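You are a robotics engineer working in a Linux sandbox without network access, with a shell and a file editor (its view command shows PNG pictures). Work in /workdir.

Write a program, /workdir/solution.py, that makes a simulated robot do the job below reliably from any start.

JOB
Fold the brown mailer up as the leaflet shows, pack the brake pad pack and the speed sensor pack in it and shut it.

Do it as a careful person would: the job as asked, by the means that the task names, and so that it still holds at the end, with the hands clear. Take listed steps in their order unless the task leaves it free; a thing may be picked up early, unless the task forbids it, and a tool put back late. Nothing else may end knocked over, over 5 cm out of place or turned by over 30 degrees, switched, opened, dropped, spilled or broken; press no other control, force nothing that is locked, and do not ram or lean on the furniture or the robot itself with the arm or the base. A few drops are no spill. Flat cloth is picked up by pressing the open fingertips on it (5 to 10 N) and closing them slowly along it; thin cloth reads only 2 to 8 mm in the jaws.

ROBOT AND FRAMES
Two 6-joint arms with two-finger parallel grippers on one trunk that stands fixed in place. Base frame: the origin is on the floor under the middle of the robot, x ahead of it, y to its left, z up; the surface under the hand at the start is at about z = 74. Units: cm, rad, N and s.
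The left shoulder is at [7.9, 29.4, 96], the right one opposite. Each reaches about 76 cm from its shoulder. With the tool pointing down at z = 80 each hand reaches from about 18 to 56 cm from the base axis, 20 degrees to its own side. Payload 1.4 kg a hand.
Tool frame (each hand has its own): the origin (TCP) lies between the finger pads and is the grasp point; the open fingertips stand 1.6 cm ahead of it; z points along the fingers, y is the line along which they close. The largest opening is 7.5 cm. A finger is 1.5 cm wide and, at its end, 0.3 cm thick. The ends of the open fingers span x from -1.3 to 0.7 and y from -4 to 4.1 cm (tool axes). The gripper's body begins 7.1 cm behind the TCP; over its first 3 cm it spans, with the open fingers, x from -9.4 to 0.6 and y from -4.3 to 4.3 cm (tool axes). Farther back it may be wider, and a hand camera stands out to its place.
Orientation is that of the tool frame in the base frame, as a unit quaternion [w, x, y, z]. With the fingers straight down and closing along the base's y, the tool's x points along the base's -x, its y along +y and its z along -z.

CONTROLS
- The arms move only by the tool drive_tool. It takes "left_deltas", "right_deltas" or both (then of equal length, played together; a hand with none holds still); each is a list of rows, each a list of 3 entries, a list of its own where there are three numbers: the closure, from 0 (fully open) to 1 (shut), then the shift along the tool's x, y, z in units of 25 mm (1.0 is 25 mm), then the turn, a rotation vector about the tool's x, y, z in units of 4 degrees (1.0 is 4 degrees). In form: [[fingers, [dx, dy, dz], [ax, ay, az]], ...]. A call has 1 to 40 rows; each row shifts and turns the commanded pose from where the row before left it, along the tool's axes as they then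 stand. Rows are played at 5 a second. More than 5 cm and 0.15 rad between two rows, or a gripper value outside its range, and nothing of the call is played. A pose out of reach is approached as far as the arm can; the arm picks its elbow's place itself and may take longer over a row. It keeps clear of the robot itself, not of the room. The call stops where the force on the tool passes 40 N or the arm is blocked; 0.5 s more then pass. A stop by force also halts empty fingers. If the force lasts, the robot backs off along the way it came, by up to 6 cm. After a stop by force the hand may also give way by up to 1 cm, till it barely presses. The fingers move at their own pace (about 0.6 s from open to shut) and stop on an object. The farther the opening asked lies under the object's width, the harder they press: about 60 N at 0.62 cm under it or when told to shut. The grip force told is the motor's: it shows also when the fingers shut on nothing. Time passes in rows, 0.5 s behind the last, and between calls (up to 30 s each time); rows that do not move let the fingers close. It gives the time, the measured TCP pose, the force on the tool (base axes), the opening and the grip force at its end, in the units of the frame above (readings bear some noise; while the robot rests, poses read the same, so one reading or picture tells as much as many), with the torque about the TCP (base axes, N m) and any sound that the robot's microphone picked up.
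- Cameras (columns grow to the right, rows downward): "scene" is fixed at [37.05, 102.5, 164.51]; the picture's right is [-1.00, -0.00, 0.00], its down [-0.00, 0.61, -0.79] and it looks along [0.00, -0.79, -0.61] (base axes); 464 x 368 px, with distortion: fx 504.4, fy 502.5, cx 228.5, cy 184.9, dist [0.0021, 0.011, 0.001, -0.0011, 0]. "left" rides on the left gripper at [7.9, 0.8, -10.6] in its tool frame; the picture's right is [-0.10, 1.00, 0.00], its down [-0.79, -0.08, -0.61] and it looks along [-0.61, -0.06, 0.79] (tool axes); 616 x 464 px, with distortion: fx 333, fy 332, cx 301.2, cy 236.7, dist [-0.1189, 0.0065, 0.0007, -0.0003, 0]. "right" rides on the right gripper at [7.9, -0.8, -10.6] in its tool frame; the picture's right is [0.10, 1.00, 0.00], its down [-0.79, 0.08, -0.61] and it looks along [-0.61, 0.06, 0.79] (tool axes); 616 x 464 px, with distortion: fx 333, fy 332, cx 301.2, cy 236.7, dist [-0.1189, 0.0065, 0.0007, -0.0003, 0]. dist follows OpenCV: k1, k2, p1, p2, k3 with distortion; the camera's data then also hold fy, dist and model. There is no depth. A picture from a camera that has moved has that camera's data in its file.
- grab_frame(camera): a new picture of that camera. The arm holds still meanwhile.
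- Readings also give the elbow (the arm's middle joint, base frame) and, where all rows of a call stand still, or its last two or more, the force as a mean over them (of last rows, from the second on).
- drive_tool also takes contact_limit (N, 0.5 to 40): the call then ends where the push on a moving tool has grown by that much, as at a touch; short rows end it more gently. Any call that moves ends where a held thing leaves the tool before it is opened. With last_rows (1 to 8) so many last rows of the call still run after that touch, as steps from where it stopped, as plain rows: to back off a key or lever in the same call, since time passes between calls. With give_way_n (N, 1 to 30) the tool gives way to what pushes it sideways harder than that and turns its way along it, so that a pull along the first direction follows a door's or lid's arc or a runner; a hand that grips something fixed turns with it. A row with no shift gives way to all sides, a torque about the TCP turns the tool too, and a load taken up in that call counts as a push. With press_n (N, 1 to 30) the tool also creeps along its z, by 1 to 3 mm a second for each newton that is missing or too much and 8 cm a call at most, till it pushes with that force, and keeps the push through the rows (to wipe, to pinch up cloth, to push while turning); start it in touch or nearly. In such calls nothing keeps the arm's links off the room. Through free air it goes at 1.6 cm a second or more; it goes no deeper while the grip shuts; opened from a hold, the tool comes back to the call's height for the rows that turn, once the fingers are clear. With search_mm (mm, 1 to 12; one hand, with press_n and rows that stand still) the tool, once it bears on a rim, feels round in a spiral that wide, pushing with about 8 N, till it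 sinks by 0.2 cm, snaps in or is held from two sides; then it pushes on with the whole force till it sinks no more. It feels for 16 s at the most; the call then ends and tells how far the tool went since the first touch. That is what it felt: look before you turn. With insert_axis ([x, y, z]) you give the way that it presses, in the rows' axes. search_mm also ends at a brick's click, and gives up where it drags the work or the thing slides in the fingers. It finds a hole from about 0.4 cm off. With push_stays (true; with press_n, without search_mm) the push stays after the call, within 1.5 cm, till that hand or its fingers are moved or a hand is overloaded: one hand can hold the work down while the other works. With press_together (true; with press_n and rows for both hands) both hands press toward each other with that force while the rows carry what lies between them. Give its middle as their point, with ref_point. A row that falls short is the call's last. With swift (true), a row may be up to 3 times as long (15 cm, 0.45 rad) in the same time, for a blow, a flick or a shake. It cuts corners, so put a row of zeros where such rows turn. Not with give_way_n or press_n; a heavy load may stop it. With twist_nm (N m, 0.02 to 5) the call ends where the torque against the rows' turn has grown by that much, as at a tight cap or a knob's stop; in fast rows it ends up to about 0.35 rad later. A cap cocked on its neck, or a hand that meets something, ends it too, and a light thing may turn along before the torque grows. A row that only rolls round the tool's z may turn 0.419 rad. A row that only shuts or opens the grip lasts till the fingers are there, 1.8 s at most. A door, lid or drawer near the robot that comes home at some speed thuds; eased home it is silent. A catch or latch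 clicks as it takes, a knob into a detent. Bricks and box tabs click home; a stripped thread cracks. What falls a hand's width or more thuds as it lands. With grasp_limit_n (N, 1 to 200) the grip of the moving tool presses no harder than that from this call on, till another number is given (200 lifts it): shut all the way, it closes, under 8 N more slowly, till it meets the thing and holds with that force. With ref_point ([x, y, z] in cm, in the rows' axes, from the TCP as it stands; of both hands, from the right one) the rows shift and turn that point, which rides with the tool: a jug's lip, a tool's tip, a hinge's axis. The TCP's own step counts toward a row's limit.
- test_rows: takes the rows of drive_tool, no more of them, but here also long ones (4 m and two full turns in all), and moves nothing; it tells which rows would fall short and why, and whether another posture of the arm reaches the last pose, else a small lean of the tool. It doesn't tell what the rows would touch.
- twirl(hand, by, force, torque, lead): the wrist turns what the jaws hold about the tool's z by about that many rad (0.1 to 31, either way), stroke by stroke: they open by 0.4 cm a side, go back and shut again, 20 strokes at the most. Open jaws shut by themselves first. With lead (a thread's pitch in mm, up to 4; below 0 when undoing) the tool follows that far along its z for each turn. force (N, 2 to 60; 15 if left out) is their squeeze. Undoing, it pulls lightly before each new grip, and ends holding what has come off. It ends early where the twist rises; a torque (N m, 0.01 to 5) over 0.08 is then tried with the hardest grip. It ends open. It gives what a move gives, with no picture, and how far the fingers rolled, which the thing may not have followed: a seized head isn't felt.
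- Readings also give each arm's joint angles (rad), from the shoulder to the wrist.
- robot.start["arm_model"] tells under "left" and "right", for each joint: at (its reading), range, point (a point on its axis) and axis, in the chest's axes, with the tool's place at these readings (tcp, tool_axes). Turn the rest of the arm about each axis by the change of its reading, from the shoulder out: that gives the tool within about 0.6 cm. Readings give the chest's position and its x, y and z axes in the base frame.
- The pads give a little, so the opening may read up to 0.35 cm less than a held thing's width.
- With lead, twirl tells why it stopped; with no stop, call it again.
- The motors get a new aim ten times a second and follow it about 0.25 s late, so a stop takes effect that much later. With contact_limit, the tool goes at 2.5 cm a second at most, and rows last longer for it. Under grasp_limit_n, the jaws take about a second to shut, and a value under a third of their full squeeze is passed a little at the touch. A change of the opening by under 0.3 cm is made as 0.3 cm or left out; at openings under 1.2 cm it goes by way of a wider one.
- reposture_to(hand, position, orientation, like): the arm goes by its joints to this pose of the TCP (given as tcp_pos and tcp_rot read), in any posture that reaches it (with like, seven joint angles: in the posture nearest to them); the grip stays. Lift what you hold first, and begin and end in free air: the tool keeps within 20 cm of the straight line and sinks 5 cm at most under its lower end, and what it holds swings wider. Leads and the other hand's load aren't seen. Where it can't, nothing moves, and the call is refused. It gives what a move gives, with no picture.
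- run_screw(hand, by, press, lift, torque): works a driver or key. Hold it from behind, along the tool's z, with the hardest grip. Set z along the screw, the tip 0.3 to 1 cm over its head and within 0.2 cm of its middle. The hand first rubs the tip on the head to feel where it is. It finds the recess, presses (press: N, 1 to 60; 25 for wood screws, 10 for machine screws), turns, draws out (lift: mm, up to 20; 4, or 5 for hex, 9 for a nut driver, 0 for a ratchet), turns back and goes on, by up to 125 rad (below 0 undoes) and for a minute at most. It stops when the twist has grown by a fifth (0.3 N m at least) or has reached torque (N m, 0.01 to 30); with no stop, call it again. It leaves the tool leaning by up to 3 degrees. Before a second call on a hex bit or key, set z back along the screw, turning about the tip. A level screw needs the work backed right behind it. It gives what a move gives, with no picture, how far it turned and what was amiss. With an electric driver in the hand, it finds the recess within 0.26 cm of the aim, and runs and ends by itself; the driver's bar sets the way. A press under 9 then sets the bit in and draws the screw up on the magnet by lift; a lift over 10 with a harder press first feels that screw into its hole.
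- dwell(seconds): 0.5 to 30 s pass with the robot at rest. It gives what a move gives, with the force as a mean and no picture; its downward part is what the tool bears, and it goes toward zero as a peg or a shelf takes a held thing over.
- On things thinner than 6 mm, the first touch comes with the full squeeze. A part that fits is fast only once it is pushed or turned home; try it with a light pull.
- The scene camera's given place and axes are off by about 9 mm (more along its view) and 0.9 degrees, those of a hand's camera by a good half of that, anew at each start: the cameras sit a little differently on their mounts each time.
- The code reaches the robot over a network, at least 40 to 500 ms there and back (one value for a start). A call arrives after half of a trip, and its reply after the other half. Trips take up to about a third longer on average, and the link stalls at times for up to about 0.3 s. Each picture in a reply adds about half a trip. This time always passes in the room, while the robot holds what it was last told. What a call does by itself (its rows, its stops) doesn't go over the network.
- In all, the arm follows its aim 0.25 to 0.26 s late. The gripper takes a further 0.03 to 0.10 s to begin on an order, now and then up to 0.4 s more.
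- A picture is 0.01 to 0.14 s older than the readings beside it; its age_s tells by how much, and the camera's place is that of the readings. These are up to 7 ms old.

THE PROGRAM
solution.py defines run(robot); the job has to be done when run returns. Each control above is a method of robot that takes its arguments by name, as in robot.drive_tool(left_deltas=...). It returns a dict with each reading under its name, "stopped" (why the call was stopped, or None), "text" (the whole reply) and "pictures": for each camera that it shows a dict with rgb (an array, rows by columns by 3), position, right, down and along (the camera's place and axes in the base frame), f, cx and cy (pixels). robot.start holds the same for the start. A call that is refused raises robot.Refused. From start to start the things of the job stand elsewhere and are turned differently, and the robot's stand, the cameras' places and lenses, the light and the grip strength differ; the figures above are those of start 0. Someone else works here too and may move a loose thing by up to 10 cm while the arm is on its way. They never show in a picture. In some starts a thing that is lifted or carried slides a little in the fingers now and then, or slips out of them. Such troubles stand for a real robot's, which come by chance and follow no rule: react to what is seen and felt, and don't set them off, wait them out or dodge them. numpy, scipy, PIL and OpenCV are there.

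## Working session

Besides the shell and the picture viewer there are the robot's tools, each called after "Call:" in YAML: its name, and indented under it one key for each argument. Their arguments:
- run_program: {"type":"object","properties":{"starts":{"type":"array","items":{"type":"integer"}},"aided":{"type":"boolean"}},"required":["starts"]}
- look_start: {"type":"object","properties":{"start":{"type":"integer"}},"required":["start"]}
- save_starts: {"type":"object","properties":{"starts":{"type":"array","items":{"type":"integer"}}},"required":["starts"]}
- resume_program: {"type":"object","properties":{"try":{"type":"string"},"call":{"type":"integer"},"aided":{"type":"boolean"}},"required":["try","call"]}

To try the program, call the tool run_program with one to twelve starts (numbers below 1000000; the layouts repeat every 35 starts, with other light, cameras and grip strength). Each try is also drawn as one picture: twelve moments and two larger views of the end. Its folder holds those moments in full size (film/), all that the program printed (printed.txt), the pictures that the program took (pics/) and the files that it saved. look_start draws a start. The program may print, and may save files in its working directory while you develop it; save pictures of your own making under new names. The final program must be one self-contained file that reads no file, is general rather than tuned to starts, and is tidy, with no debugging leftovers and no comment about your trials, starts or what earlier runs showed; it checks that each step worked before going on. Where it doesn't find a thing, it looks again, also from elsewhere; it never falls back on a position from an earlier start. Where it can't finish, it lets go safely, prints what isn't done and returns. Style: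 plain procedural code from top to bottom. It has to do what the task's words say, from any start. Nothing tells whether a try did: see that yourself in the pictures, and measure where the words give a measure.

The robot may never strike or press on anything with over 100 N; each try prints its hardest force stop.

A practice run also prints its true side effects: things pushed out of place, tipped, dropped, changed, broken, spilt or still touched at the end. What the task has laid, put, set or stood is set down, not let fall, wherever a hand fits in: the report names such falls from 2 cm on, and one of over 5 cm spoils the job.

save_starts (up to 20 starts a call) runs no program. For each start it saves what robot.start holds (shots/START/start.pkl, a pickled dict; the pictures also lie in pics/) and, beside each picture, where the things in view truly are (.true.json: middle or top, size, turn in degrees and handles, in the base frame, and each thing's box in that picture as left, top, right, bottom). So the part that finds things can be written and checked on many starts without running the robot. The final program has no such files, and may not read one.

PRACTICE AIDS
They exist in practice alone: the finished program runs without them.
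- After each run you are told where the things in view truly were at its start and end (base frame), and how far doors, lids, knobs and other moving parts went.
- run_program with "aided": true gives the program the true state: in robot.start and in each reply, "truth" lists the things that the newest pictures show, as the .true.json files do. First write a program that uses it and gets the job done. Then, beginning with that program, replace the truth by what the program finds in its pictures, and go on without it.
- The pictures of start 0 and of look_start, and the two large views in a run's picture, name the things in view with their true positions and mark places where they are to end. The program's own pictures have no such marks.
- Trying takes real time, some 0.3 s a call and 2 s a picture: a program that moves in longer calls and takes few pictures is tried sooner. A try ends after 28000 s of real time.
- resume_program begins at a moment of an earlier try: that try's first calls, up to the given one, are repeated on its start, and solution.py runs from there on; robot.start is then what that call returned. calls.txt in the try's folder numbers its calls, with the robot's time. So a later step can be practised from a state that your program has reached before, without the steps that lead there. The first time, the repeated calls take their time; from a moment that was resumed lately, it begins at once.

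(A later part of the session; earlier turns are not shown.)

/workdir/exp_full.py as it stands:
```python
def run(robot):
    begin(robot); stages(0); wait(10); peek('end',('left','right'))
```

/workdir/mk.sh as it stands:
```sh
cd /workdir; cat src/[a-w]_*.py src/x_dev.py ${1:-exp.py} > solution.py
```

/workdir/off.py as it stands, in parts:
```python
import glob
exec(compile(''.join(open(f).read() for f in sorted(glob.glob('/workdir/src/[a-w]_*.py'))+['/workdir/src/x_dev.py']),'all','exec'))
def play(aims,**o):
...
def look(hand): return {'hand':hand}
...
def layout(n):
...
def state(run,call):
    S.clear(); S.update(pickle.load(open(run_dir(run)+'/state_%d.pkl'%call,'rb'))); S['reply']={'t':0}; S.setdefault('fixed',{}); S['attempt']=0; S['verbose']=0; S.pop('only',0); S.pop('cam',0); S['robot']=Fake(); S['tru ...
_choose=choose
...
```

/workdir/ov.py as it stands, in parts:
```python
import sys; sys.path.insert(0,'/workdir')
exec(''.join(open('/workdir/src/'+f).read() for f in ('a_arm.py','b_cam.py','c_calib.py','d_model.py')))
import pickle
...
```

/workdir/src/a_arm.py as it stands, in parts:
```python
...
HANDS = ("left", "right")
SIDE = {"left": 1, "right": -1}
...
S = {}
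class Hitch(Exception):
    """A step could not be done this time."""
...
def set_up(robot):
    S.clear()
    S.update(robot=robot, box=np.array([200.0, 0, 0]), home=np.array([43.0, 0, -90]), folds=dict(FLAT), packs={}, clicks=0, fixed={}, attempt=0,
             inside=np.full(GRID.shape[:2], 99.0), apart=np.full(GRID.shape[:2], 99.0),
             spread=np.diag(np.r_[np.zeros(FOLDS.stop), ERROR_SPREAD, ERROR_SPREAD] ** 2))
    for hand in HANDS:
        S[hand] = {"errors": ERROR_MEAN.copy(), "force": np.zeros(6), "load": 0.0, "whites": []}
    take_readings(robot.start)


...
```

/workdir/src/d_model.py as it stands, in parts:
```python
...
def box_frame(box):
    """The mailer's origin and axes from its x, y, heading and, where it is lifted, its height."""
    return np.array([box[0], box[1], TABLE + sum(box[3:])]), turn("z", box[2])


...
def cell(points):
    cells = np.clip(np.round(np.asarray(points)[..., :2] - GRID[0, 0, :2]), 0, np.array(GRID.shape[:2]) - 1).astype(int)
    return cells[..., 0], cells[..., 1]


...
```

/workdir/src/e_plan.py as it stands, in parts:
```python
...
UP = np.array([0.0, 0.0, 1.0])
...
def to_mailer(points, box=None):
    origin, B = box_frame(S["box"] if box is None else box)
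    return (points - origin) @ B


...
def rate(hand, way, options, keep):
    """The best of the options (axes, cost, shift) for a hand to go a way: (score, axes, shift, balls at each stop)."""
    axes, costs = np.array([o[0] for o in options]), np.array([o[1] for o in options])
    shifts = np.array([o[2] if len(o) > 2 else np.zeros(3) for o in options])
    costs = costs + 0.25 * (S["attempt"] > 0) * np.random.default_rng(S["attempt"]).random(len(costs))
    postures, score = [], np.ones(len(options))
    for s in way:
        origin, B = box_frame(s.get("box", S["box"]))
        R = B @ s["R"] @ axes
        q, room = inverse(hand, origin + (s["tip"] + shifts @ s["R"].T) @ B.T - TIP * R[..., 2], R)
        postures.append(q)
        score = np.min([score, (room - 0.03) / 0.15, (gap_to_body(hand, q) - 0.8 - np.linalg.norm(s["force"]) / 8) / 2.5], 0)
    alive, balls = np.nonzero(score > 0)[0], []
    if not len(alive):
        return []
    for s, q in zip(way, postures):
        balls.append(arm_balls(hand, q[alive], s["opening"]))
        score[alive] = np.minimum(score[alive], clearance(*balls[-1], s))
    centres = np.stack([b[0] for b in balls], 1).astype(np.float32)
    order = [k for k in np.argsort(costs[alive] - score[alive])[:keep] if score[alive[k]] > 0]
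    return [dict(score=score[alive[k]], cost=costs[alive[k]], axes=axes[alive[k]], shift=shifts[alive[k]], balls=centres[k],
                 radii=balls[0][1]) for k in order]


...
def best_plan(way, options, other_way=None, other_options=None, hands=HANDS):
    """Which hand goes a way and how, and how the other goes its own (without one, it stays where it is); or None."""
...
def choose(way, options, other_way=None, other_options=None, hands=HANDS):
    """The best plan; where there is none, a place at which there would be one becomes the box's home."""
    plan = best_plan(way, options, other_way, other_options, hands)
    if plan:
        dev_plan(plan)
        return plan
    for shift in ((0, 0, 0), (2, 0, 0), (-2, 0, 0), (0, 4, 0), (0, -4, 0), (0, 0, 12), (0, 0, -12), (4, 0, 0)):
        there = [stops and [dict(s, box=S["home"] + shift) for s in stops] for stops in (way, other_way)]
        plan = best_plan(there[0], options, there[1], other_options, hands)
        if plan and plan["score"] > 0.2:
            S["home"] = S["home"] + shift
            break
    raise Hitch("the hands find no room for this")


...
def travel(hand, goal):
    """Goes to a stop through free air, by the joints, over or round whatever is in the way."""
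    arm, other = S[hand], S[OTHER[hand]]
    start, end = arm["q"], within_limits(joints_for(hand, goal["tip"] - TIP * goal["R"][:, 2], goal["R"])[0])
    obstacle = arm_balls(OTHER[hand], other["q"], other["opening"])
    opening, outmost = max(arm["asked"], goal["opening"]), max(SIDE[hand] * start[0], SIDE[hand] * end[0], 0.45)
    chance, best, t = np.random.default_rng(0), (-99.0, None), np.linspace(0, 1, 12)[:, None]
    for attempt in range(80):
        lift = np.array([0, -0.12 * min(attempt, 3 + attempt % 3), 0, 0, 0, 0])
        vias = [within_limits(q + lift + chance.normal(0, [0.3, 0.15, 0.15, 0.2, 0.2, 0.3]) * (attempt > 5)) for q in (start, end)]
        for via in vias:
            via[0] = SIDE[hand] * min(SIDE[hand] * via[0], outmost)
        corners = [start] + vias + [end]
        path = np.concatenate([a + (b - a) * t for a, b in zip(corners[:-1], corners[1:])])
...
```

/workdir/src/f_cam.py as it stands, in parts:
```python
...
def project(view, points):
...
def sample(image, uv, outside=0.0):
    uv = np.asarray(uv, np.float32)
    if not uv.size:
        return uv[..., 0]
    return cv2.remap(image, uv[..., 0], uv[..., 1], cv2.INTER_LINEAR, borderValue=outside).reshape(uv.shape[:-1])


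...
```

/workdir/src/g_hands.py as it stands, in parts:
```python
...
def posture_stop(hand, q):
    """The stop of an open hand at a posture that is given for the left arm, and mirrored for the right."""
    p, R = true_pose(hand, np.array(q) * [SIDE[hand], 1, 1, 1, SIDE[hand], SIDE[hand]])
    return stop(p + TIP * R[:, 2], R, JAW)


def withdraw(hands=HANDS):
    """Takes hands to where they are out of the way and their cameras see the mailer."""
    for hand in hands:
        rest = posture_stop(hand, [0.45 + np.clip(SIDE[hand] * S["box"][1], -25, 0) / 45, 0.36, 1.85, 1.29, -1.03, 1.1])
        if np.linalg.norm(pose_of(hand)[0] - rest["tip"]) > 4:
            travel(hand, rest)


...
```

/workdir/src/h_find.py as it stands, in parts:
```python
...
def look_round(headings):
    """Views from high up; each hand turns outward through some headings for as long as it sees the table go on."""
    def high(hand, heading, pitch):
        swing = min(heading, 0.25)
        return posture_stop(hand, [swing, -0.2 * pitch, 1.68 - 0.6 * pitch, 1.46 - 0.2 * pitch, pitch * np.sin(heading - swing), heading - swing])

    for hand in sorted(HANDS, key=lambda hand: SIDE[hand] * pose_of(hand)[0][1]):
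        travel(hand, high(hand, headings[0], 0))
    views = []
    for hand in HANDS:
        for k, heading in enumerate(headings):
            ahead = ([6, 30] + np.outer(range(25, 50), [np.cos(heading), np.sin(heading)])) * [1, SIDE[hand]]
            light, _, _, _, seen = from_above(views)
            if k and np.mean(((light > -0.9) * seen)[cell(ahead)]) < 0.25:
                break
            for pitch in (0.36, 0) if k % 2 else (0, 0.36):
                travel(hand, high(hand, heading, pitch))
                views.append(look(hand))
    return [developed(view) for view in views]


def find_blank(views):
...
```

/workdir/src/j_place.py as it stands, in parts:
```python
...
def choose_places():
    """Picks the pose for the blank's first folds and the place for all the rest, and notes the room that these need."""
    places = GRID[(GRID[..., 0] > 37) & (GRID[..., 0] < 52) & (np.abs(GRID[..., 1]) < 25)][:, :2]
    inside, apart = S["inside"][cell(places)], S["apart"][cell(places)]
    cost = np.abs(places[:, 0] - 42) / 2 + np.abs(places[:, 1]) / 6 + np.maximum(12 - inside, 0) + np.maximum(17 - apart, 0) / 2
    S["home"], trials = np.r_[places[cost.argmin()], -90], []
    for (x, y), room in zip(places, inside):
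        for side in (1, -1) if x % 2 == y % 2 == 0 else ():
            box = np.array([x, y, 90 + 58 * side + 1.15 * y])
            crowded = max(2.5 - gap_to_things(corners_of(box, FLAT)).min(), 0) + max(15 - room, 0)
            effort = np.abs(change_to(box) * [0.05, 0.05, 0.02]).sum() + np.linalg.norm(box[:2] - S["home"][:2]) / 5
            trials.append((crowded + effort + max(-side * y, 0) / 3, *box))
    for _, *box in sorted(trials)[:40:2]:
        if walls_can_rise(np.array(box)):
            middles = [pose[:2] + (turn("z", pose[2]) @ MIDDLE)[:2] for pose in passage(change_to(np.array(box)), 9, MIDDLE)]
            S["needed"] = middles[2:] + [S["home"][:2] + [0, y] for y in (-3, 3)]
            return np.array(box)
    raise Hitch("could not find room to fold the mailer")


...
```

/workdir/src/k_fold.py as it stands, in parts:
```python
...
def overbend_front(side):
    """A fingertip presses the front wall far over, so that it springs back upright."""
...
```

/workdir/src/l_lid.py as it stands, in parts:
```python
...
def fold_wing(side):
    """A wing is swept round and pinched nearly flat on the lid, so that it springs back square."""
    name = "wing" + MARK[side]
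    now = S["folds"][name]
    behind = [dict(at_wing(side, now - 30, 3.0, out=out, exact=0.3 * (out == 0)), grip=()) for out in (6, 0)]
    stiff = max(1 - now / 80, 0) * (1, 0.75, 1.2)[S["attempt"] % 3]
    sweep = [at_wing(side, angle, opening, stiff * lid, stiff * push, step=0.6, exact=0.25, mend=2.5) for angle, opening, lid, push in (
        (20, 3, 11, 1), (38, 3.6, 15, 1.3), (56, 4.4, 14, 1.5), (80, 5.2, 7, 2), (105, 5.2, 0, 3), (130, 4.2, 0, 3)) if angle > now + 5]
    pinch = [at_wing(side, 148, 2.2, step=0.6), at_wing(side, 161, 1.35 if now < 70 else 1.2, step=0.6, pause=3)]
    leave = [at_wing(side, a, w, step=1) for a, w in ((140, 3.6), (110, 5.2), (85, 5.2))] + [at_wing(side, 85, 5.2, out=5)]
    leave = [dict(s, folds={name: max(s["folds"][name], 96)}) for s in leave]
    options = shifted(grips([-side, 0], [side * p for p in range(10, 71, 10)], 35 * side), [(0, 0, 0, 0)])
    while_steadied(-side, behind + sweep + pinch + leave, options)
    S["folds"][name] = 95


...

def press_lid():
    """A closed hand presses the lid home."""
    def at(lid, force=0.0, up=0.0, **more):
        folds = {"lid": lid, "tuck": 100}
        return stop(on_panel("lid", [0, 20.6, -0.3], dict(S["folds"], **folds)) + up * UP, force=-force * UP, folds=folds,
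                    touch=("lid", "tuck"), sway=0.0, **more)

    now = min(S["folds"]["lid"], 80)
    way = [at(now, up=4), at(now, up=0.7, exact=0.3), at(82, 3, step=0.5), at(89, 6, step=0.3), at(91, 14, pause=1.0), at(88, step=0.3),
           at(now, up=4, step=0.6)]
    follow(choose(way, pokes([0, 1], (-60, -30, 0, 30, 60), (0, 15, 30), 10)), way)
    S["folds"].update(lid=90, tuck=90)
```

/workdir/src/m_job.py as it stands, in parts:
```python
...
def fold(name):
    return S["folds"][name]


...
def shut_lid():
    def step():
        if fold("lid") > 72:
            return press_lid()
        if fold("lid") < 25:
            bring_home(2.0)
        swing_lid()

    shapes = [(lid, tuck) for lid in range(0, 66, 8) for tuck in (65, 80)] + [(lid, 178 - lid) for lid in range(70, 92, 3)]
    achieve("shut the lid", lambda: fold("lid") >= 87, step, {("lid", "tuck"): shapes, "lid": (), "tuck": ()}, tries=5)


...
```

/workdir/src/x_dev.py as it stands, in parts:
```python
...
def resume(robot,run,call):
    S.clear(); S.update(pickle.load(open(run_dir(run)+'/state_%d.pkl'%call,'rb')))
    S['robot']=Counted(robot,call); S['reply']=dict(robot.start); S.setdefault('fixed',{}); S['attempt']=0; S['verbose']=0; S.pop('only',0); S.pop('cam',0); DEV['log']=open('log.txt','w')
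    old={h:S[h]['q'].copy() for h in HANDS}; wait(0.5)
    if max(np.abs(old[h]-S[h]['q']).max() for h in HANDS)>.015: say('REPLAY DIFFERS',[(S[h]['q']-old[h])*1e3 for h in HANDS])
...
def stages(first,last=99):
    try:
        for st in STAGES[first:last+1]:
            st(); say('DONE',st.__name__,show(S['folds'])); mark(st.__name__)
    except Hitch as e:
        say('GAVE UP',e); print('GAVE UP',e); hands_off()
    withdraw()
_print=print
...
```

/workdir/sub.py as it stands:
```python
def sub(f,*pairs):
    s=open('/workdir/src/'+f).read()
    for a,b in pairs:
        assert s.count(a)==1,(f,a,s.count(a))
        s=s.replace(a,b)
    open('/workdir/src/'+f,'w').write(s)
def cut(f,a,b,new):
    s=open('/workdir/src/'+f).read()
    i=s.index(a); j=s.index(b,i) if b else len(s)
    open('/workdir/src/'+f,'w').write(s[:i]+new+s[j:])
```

```bash
cd /workdir; cat > /tmp/e.py <<'E'
exec(open('/workdir/sub.py').read())
sub('h_find.py',("""        swing = min(heading, 0.25)
""","""        swing = min(heading, 0.25, S[hand]["outmost"])
"""),("""            if k and np.mean(((light > -0.9) * seen)[cell(ahead)]) < 0.25:
""","""            if k and np.mean(((light > -0.9) * seen)[cell(ahead)]) < 0.25 or heading > S[hand]["outmost"] + 1.5:
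"""),("""                views.append(look(hand))
    return [developed""","""                views.append(look(hand))
            if heading < 0 and np.mean((views[-1]["red"] < -0.25) & (views[-1]["yellow"] > 0.2)) > 0.035:
                S[hand]["outmost"] = min(heading, S[hand]["outmost"])
    return [developed"""),
('''for as long as it sees the table go on."""''','''for as long as it sees the table go on.

    An arm that has leaves close before its camera swings no farther out from then on.
    """'''))
sub('a_arm.py',('"whites": []}','"whites": [], "outmost": 2.0}'))
sub('g_hands.py',("""        rest = posture_stop(hand, [0.45 + np.clip(SIDE[hand] * S["box"][1], -25, 0) / 45, 0.36, 1.85, 1.29, -1.03, 1.1])
""","""        swing = min(0.45 + np.clip(SIDE[hand] * S["box"][1], -25, 0) / 45, S[hand]["outmost"])
        rest = posture_stop(hand, [swing, 0.36, 1.85, 1.29, -1.03, 1.1])
"""))
sub('e_plan.py',("SIDE[hand] * end[0], 0.45)","SIDE[hand] * end[0], min(0.45, arm[\"outmost\"]))"),
("""        score = np.min([score, (room - 0.03) / 0.15,""","""        room = np.minimum(room, S[hand]["outmost"] + 0.15 - SIDE[hand] * q[:, 0])
        score = np.min([score, (room - 0.03) / 0.15,"""))
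sub('x_dev.py',("S.setdefault('fixed',{}); S['attempt']=0;","S.setdefault('fixed',{}); [S[h].setdefault('outmost',2.) for h in HANDS]; S['attempt']=0;"))
sub('l_lid.py',("def press_lid():","""def lid_gape(view):
    \"\"\"The angle of the dark wedge that shows between a side wall and a lid that is not quite down.\"\"\"
    def light(x, y, z):
        points = np.stack(np.broadcast_arrays(np.sign(to_mailer(view["p"])[0]) * x, y, z), -1)
        return sample(view["light"], project(view, origin + points @ B.T))

    (origin, B), y, z = box_frame(S["box"]), np.linspace(-4.2, 4.2, 9)[:, None], np.arange(5.5, 9, 0.05)
    dark = light(8.3, y, z) < (np.median(light(3, y, 6 + 0 * z)) + np.median(light(9.6, y, z - 4.5))) / 2
    return -np.degrees(np.polyfit(y[:, 0], 0.05 * dark.sum(1), 1)[0])


def lid_is_shut():
    return S["folds"]["lid"] > 76 and np.mean([lid_gape(look(hand)) for hand in HANDS]) < 1.5


def press_lid():"""))
sub('m_job.py',('lambda: fold("lid") >= 87, step','lid_is_shut, step'))
E
python3 /tmp/e.py; sed -i "s/S\['reply'\]={'t':0}; S.setdefault('fixed',{});/S['reply']={'t':0}; S.setdefault('fixed',{}); [S[h].setdefault('outmost',2.) for h in HANDS];/" off.py; cat > t.py <<'E'
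exec(open('off.py').read())
from multiprocessing import Pool
def one(a):
    x,y,h=a; r=[]
    for f in (lambda: fold_wing(-1),lambda: fold_wing(1),crease_tuck,palm_tuck,swing_lid):
        state('107_start4',576); S['home']=np.array([x,y,-90.+h]); S['box']=S['home'].copy(); S['apart'][:]=99
        if f is crease_tuck: S['folds']['tuck']=0
        if f is palm_tuck: S['folds']['tuck']=35
        if f is swing_lid: S['folds'].update({'wing+':92,'wing-':92})
        global choose
        def choose(*a,**k):
            p=best_plan(*a,**k); r.append(p['score'] if p else 0); raise Planned
        try: f()
        except Planned: pass
    return ''.join(str(min(int(np.ceil(v*9)),9)) for v in r)
state('107_start4',576)
for x in (39,42,45,48): _print(x,[(int(S['inside'][cell([x,y])]),int(S['apart'][cell([x,y])])) for y in (-16,-12,-8,-4,0,4)])
with Pool(8) as P:
  for x in (40,42,45):
    for h in (-20,-10,0,10):
        _print(x,h,P.map(one,[(x,y,h) for y in (-16,-12,-8,-4,0,4,8)]))
E
nproc; time python3 t.py
```

```text
2
39 [(13, 35), (10, 39), (7, 42), (4, 45), (2, 43), (-2, 41)]
42 [(15, 34), (12, 37), (9, 40), (6, 42), (3, 40), (1, 38)]
45 [(17, 32), (14, 36), (11, 39), (8, 40), (5, 38), (2, 36)]
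48 [(19, 31), (16, 34), (13, 37), (10, 37), (7, 35), (4, 33)]
40 -20 ['09294', '07394', '00394', '00494', '00594', '00194', '00094']
40 -10 ['08294', '29294', '79294', '93494', '70594', '30994', '10794']
40 0 ['01994', '07994', '09894', '19894', '77794', '91894', '90894']
40 10 ['00394', '00494', '01794', '03994', '07994', '39494', '97294']
42 -20 ['09394', '07394', '00494', '00494', '00794', '00094', '00094']
42 -10 ['07794', '49494', '89594', '74494', '20794', '10794', '00494']
42 0 ['01794', '04994', '07994', '29994', '88894', '92994', '70994']
42 10 ['00094', '00494', '00494', '01794', '02994', '47494', '98594']
45 -20 ['09494', '07394', '00494', '00794', '00763', '00094', '00094']
45 -10 ['07994', '09994', '09994', '04794', '00863', '00294', '00094']
45 0 ['00494', '01794', '06994', '49994', '99963', '94994', '60994']
45 10 ['00094', '00094', '00094', '00294', '00363', '40794', '90994']
real	0m15.130s
user	0m28.684s
sys	0m0.788s
```

```bash
cd /workdir; cat > t.py <<'E'
exec(open('off.py').read())
from multiprocessing import Pool
def lid_is_shut(): return fold('lid')>80
def one(a):
    x,y,h=a; r=[]
    state('107_start4',207); S['home']=np.array([x,y,-90.+h]); S['box']=S['home'].copy(); S['apart'][:]=99; S['packs']={}; S['why']=0
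    global dev_plan,print,say
    def dev_plan(p): r.append(str(min(int(np.ceil(p['score']*9)),9)))
    def say(*a): pass
    def print(*a): r.append('!')
    S['folds'].update(front=64)
    for st in (lambda: overbend_front(1),fold_ears,fold_sides,fold_lid,shut_lid):
        try: st()
        except Hitch as e: r.append('X')
        r.append(' ')
    return '%s %s %s'%(a,''.join(r),S['home']-[0,0,-90])
with Pool(2) as P:
    for s in P.map(one,[(42,0,0),(42,-6,-7),(42,-11,-12),(42,-11,-6),(42,-16,-18),(44,-16,-18),(42,6,7),(42,11,12),(42,18,20),(40,0,0),(45,0,0)]): _print(s)
E
time python3 t.py
```

```text
(42, 0, 0) 9 7979 9998 8988 4  [42.  0.  0.]
(42, -6, -7) 9 9969 9998 6979 4  [42. -6. -7.]
(42, -11, -12) 9 99!979 9999 99!!!!X 4  [ 42. -11.   0.]
(42, -11, -6) 9 7979 9999 7919 4  [ 42. -11.  -6.]
(42, -16, -18) 9 97!979 9999 99!!!!X 4  [ 42. -16.  -6.]
(44, -16, -18) 9 99!!!!X 99!!!!X !!!!X 9  [ 44. -16. -18.]
(42, 6, 7) 9 6999 9998 6997 4  [42.  6.  7.]
(42, 11, 12) 9 !97969 9999 997!!!!X 4  [42. 11.  0.]
(42, 18, 20) 9 !!!!X 99!!!!X !9498!!!!X 9  [42. 18. 32.]
(40, 0, 0) 9 9999 9997 7977 4  [40.  0.  0.]
(45, 0, 0) 9 7979 9999 9699 3  [45.  0.  0.]
real	0m52.650s
user	1m35.596s
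sys	0m4.797s
```

```bash
cd /workdir; cat > /tmp/e.py <<'E'
exec(open('/workdir/sub.py').read())
sub('l_lid.py',("[side * p for p in range(10, 71, 10)], 35 * side), [(0, 0, 0, 0)])","[side * p for p in range(5, 71, 5)], 35 * side), [(0, 0, 0, 0), (0, -1.2, 0, 0.3)])"))
sub('j_place.py',("""    cost = np.abs(places[:, 0] - 42) / 2 + np.abs(places[:, 1]) / 6 + np.maximum(12 - inside, 0) + np.maximum(17 - apart, 0) / 2
    S["home"], trials = np.r_[places[cost.argmin()], -90], []
""","""    cost = np.abs(places[:, 0] - 41.5) / 2 + places[:, 1] ** 2 / 25 + np.maximum(12 - inside, 0) ** 2 / 6 + np.maximum(17 - apart, 0) / 2
    S["home"], trials = np.r_[places[cost.argmin()], 0.9 * places[cost.argmin(), 1] - 90], []
"""))
cut('e_plan.py',"    for shift in ((0, 0, 0), (2, 0, 0)","    raise Hitch(\"the hands find no room for this\")","""    shifts = (np.array(list(np.ndindex(3, 5, 3))) - [1, 2, 1]) * [2, 3, 8]
    for home in S["home"] + shifts[np.argsort(np.linalg.norm(shifts * [1.2, 1, 0.3], axis=1))]:
        if S["inside"][cell(home)] >= min(8, S["inside"][cell(S["home"])]):
            there = [stops and [dict(s, box=home) for s in stops] for stops in (way, other_way)]
            plan = best_plan(there[0], options, there[1], other_options, hands)
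            if plan and plan["score"] > 0.25:
                S["home"] = home
                break
""")
E
cat sub.py; python3 /tmp/e.py; grep -n -A22 "^def choose(" src/e_plan.py; sed -i 's/for s in P.map(one,.*/for s in P.map(one,[(42,0,0),(42,-8,-7),(44,-6,-5),(42,-11,-10),(42,-15,-13),(42,8,7),(42,12,11),(42,16,14)]): _print(s)/; s/S\[.apart.\]\[:\]=99;/S["apart"][:]=99; S["inside"][:]=99;/' t.py; time python3 t.py
```

```text
def sub(f,*pairs):
    s=open('/workdir/src/'+f).read()
    for a,b in pairs:
        assert s.count(a)==1,(f,a,s.count(a))
        s=s.replace(a,b)
    open('/workdir/src/'+f,'w').write(s)
def cut(f,a,b,new):
    s=open('/workdir/src/'+f).read()
    i=s.index(a); j=s.index(b,i) if b else len(s)
    open('/workdir/src/'+f,'w').write(s[:i]+new+s[j:])
152:def choose(way, options, other_way=None, other_options=None, hands=HANDS):
153-    """The best plan; where there is none, a place at which there would be one becomes the box's home."""
154-    plan = best_plan(way, options, other_way, other_options, hands)
155-    if plan:
156-        dev_plan(plan)
157-        return plan
158-    shifts = (np.array(list(np.ndindex(3, 5, 3))) - [1, 2, 1]) * [2, 3, 8]
159-    for home in S["home"] + shifts[np.argsort(np.linalg.norm(shifts * [1.2, 1, 0.3], axis=1))]:
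160-        if S["inside"][cell(home)] >= min(8, S["inside"][cell(S["home"])]):
161-            there = [stops and [dict(s, box=home) for s in stops] for stops in (way, other_way)]
162-            plan = best_plan(there[0], options, there[1], other_options, hands)
163-            if plan and plan["score"] > 0.25:
164-                S["home"] = home
165-                break
166-    raise Hitch("the hands find no room for this")
167-
168-
169-def in_room(plan, way):
170-    """A way in the mailer's frame, as the chosen hand goes it."""
171-    stops = []
172-    for s in way:
173-        origin, B = box_frame(s.get("box", S["box"]))
174-        stops.append(dict(s, tip=origin + B @ (s["tip"] + s["R"] @ plan["shift"]), R=B @ s["R"] @ plan["axes"], force=(s["force"].reshape(2, 3) @ B.T).ravel()))
(42, 0, 0) 9 7979 9998 8999 4  [42.  0.  0.]
(42, -8, -7) 9 9969 9999 6969 4  [42. -8. -7.]
(44, -6, -5) 9 7929 9999 9979 4  [44. -6. -5.]
(42, -11, -10) 9 99!969 9969 3949 4  [ 40. -11. -10.]
(42, -15, -13) 9 78!979 9999 9967 4  [ 42. -15.  -5.]
(42, 8, 7) 9 6999 9998 6996 4  [42.  8.  7.]
(42, 12, 11) 9 !97979 9999 9975 4  [42. 12.  3.]
(42, 16, 14) 9 !97979 9999 9976 4  [42. 16.  6.]
real	0m38.468s
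user	1m8.338s
sys	0m4.472s
```

```bash
cd /workdir; sed -i 's/0.9 \* places\[cost.argmin(), 1\] - 90/0.6 * places[cost.argmin(), 1] - 90/' src/j_place.py; cat sm.py; sh mk.sh exp_full.py; cat > t.py <<'E'
exec(open('off.py').read())
def lid_is_shut(): return fold('lid')>80
def say(*a):
    if a[0] in('DONE','GAVE UP','places'): _print(*a[:3 if a[0]=='places' else 2])
layout(1); stages(0)
E
python3 t.py
```

```text
import sys,glob,re
for pre in sys.argv[1:]:
  for d in sorted(glob.glob('/workdir/runs/%s*'%pre)):
    try: L=open(d+'/log.txt').read().replace('np.float64','').replace('array','').split('\n')
    except: continue
    out=[]; last=''; plan=''; worst=0
    for l in L:
        w=l.split()
        if len(w)<2: continue
        if w[1].startswith('obs'):
            if 'LOST' in l: out.append('LOST@'+w[1][3:])
            m=re.search(r'err\[(.*?)\](.*)',l)
            if m:
                e=[abs(float(x)) for x in m.group(1).split()]; last=re.sub(r'cpu\d+','',m.group(2)).strip()
                if max(e[0],e[1],e[2]/3)>.8: out.append('ERR%s@%s'%(e,w[1][3:]))
        elif w[1]=='plan':
            if float(w[3])<.35: out.append('p%s'%w[3])
        elif w[1]=='MARK':
            if '_' in w[2]: out.append('#%s %s\n  '%(w[2],w[0]))
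            else: out.append('%s{%s}%s;'%(''.join(x[:4] for x in w[2:-2] if x not in('the','a')),last[:70],w[-1])); last=''
        elif w[1]=='!': out.append('!'+' '.join(w[2:]))
        elif w[1]=='HEARD': out.append('H:'+' '.join(w[2:])[:25])
        elif w[1]=='STOP' and 'left the tool' not in l: out.append('STOP(%s %s)'%(w[0],' '.join(w[2:])[:60]))
        elif w[1]=='travel' and float(w[4])<-.3: out.append('trav%s@%s'%(w[4],w[0]))
        elif w[1]=='pack' and 'LOST' in l: out.append('packLOST')
    print('==',d.split('/')[-1],' '.join(out))
    p=open(d+'/printed.txt').read()
    if 'Traceback' in p or 'Error' in p: print(p[-600:])
places [ 42.   0. 148.] [ 41.   0. -90.]
DONE lay_out
DONE fold_front_and_back
DONE fold_ears
DONE fold_sides
DONE pack_both
DONE fold_lid
DONE shut_lid
```

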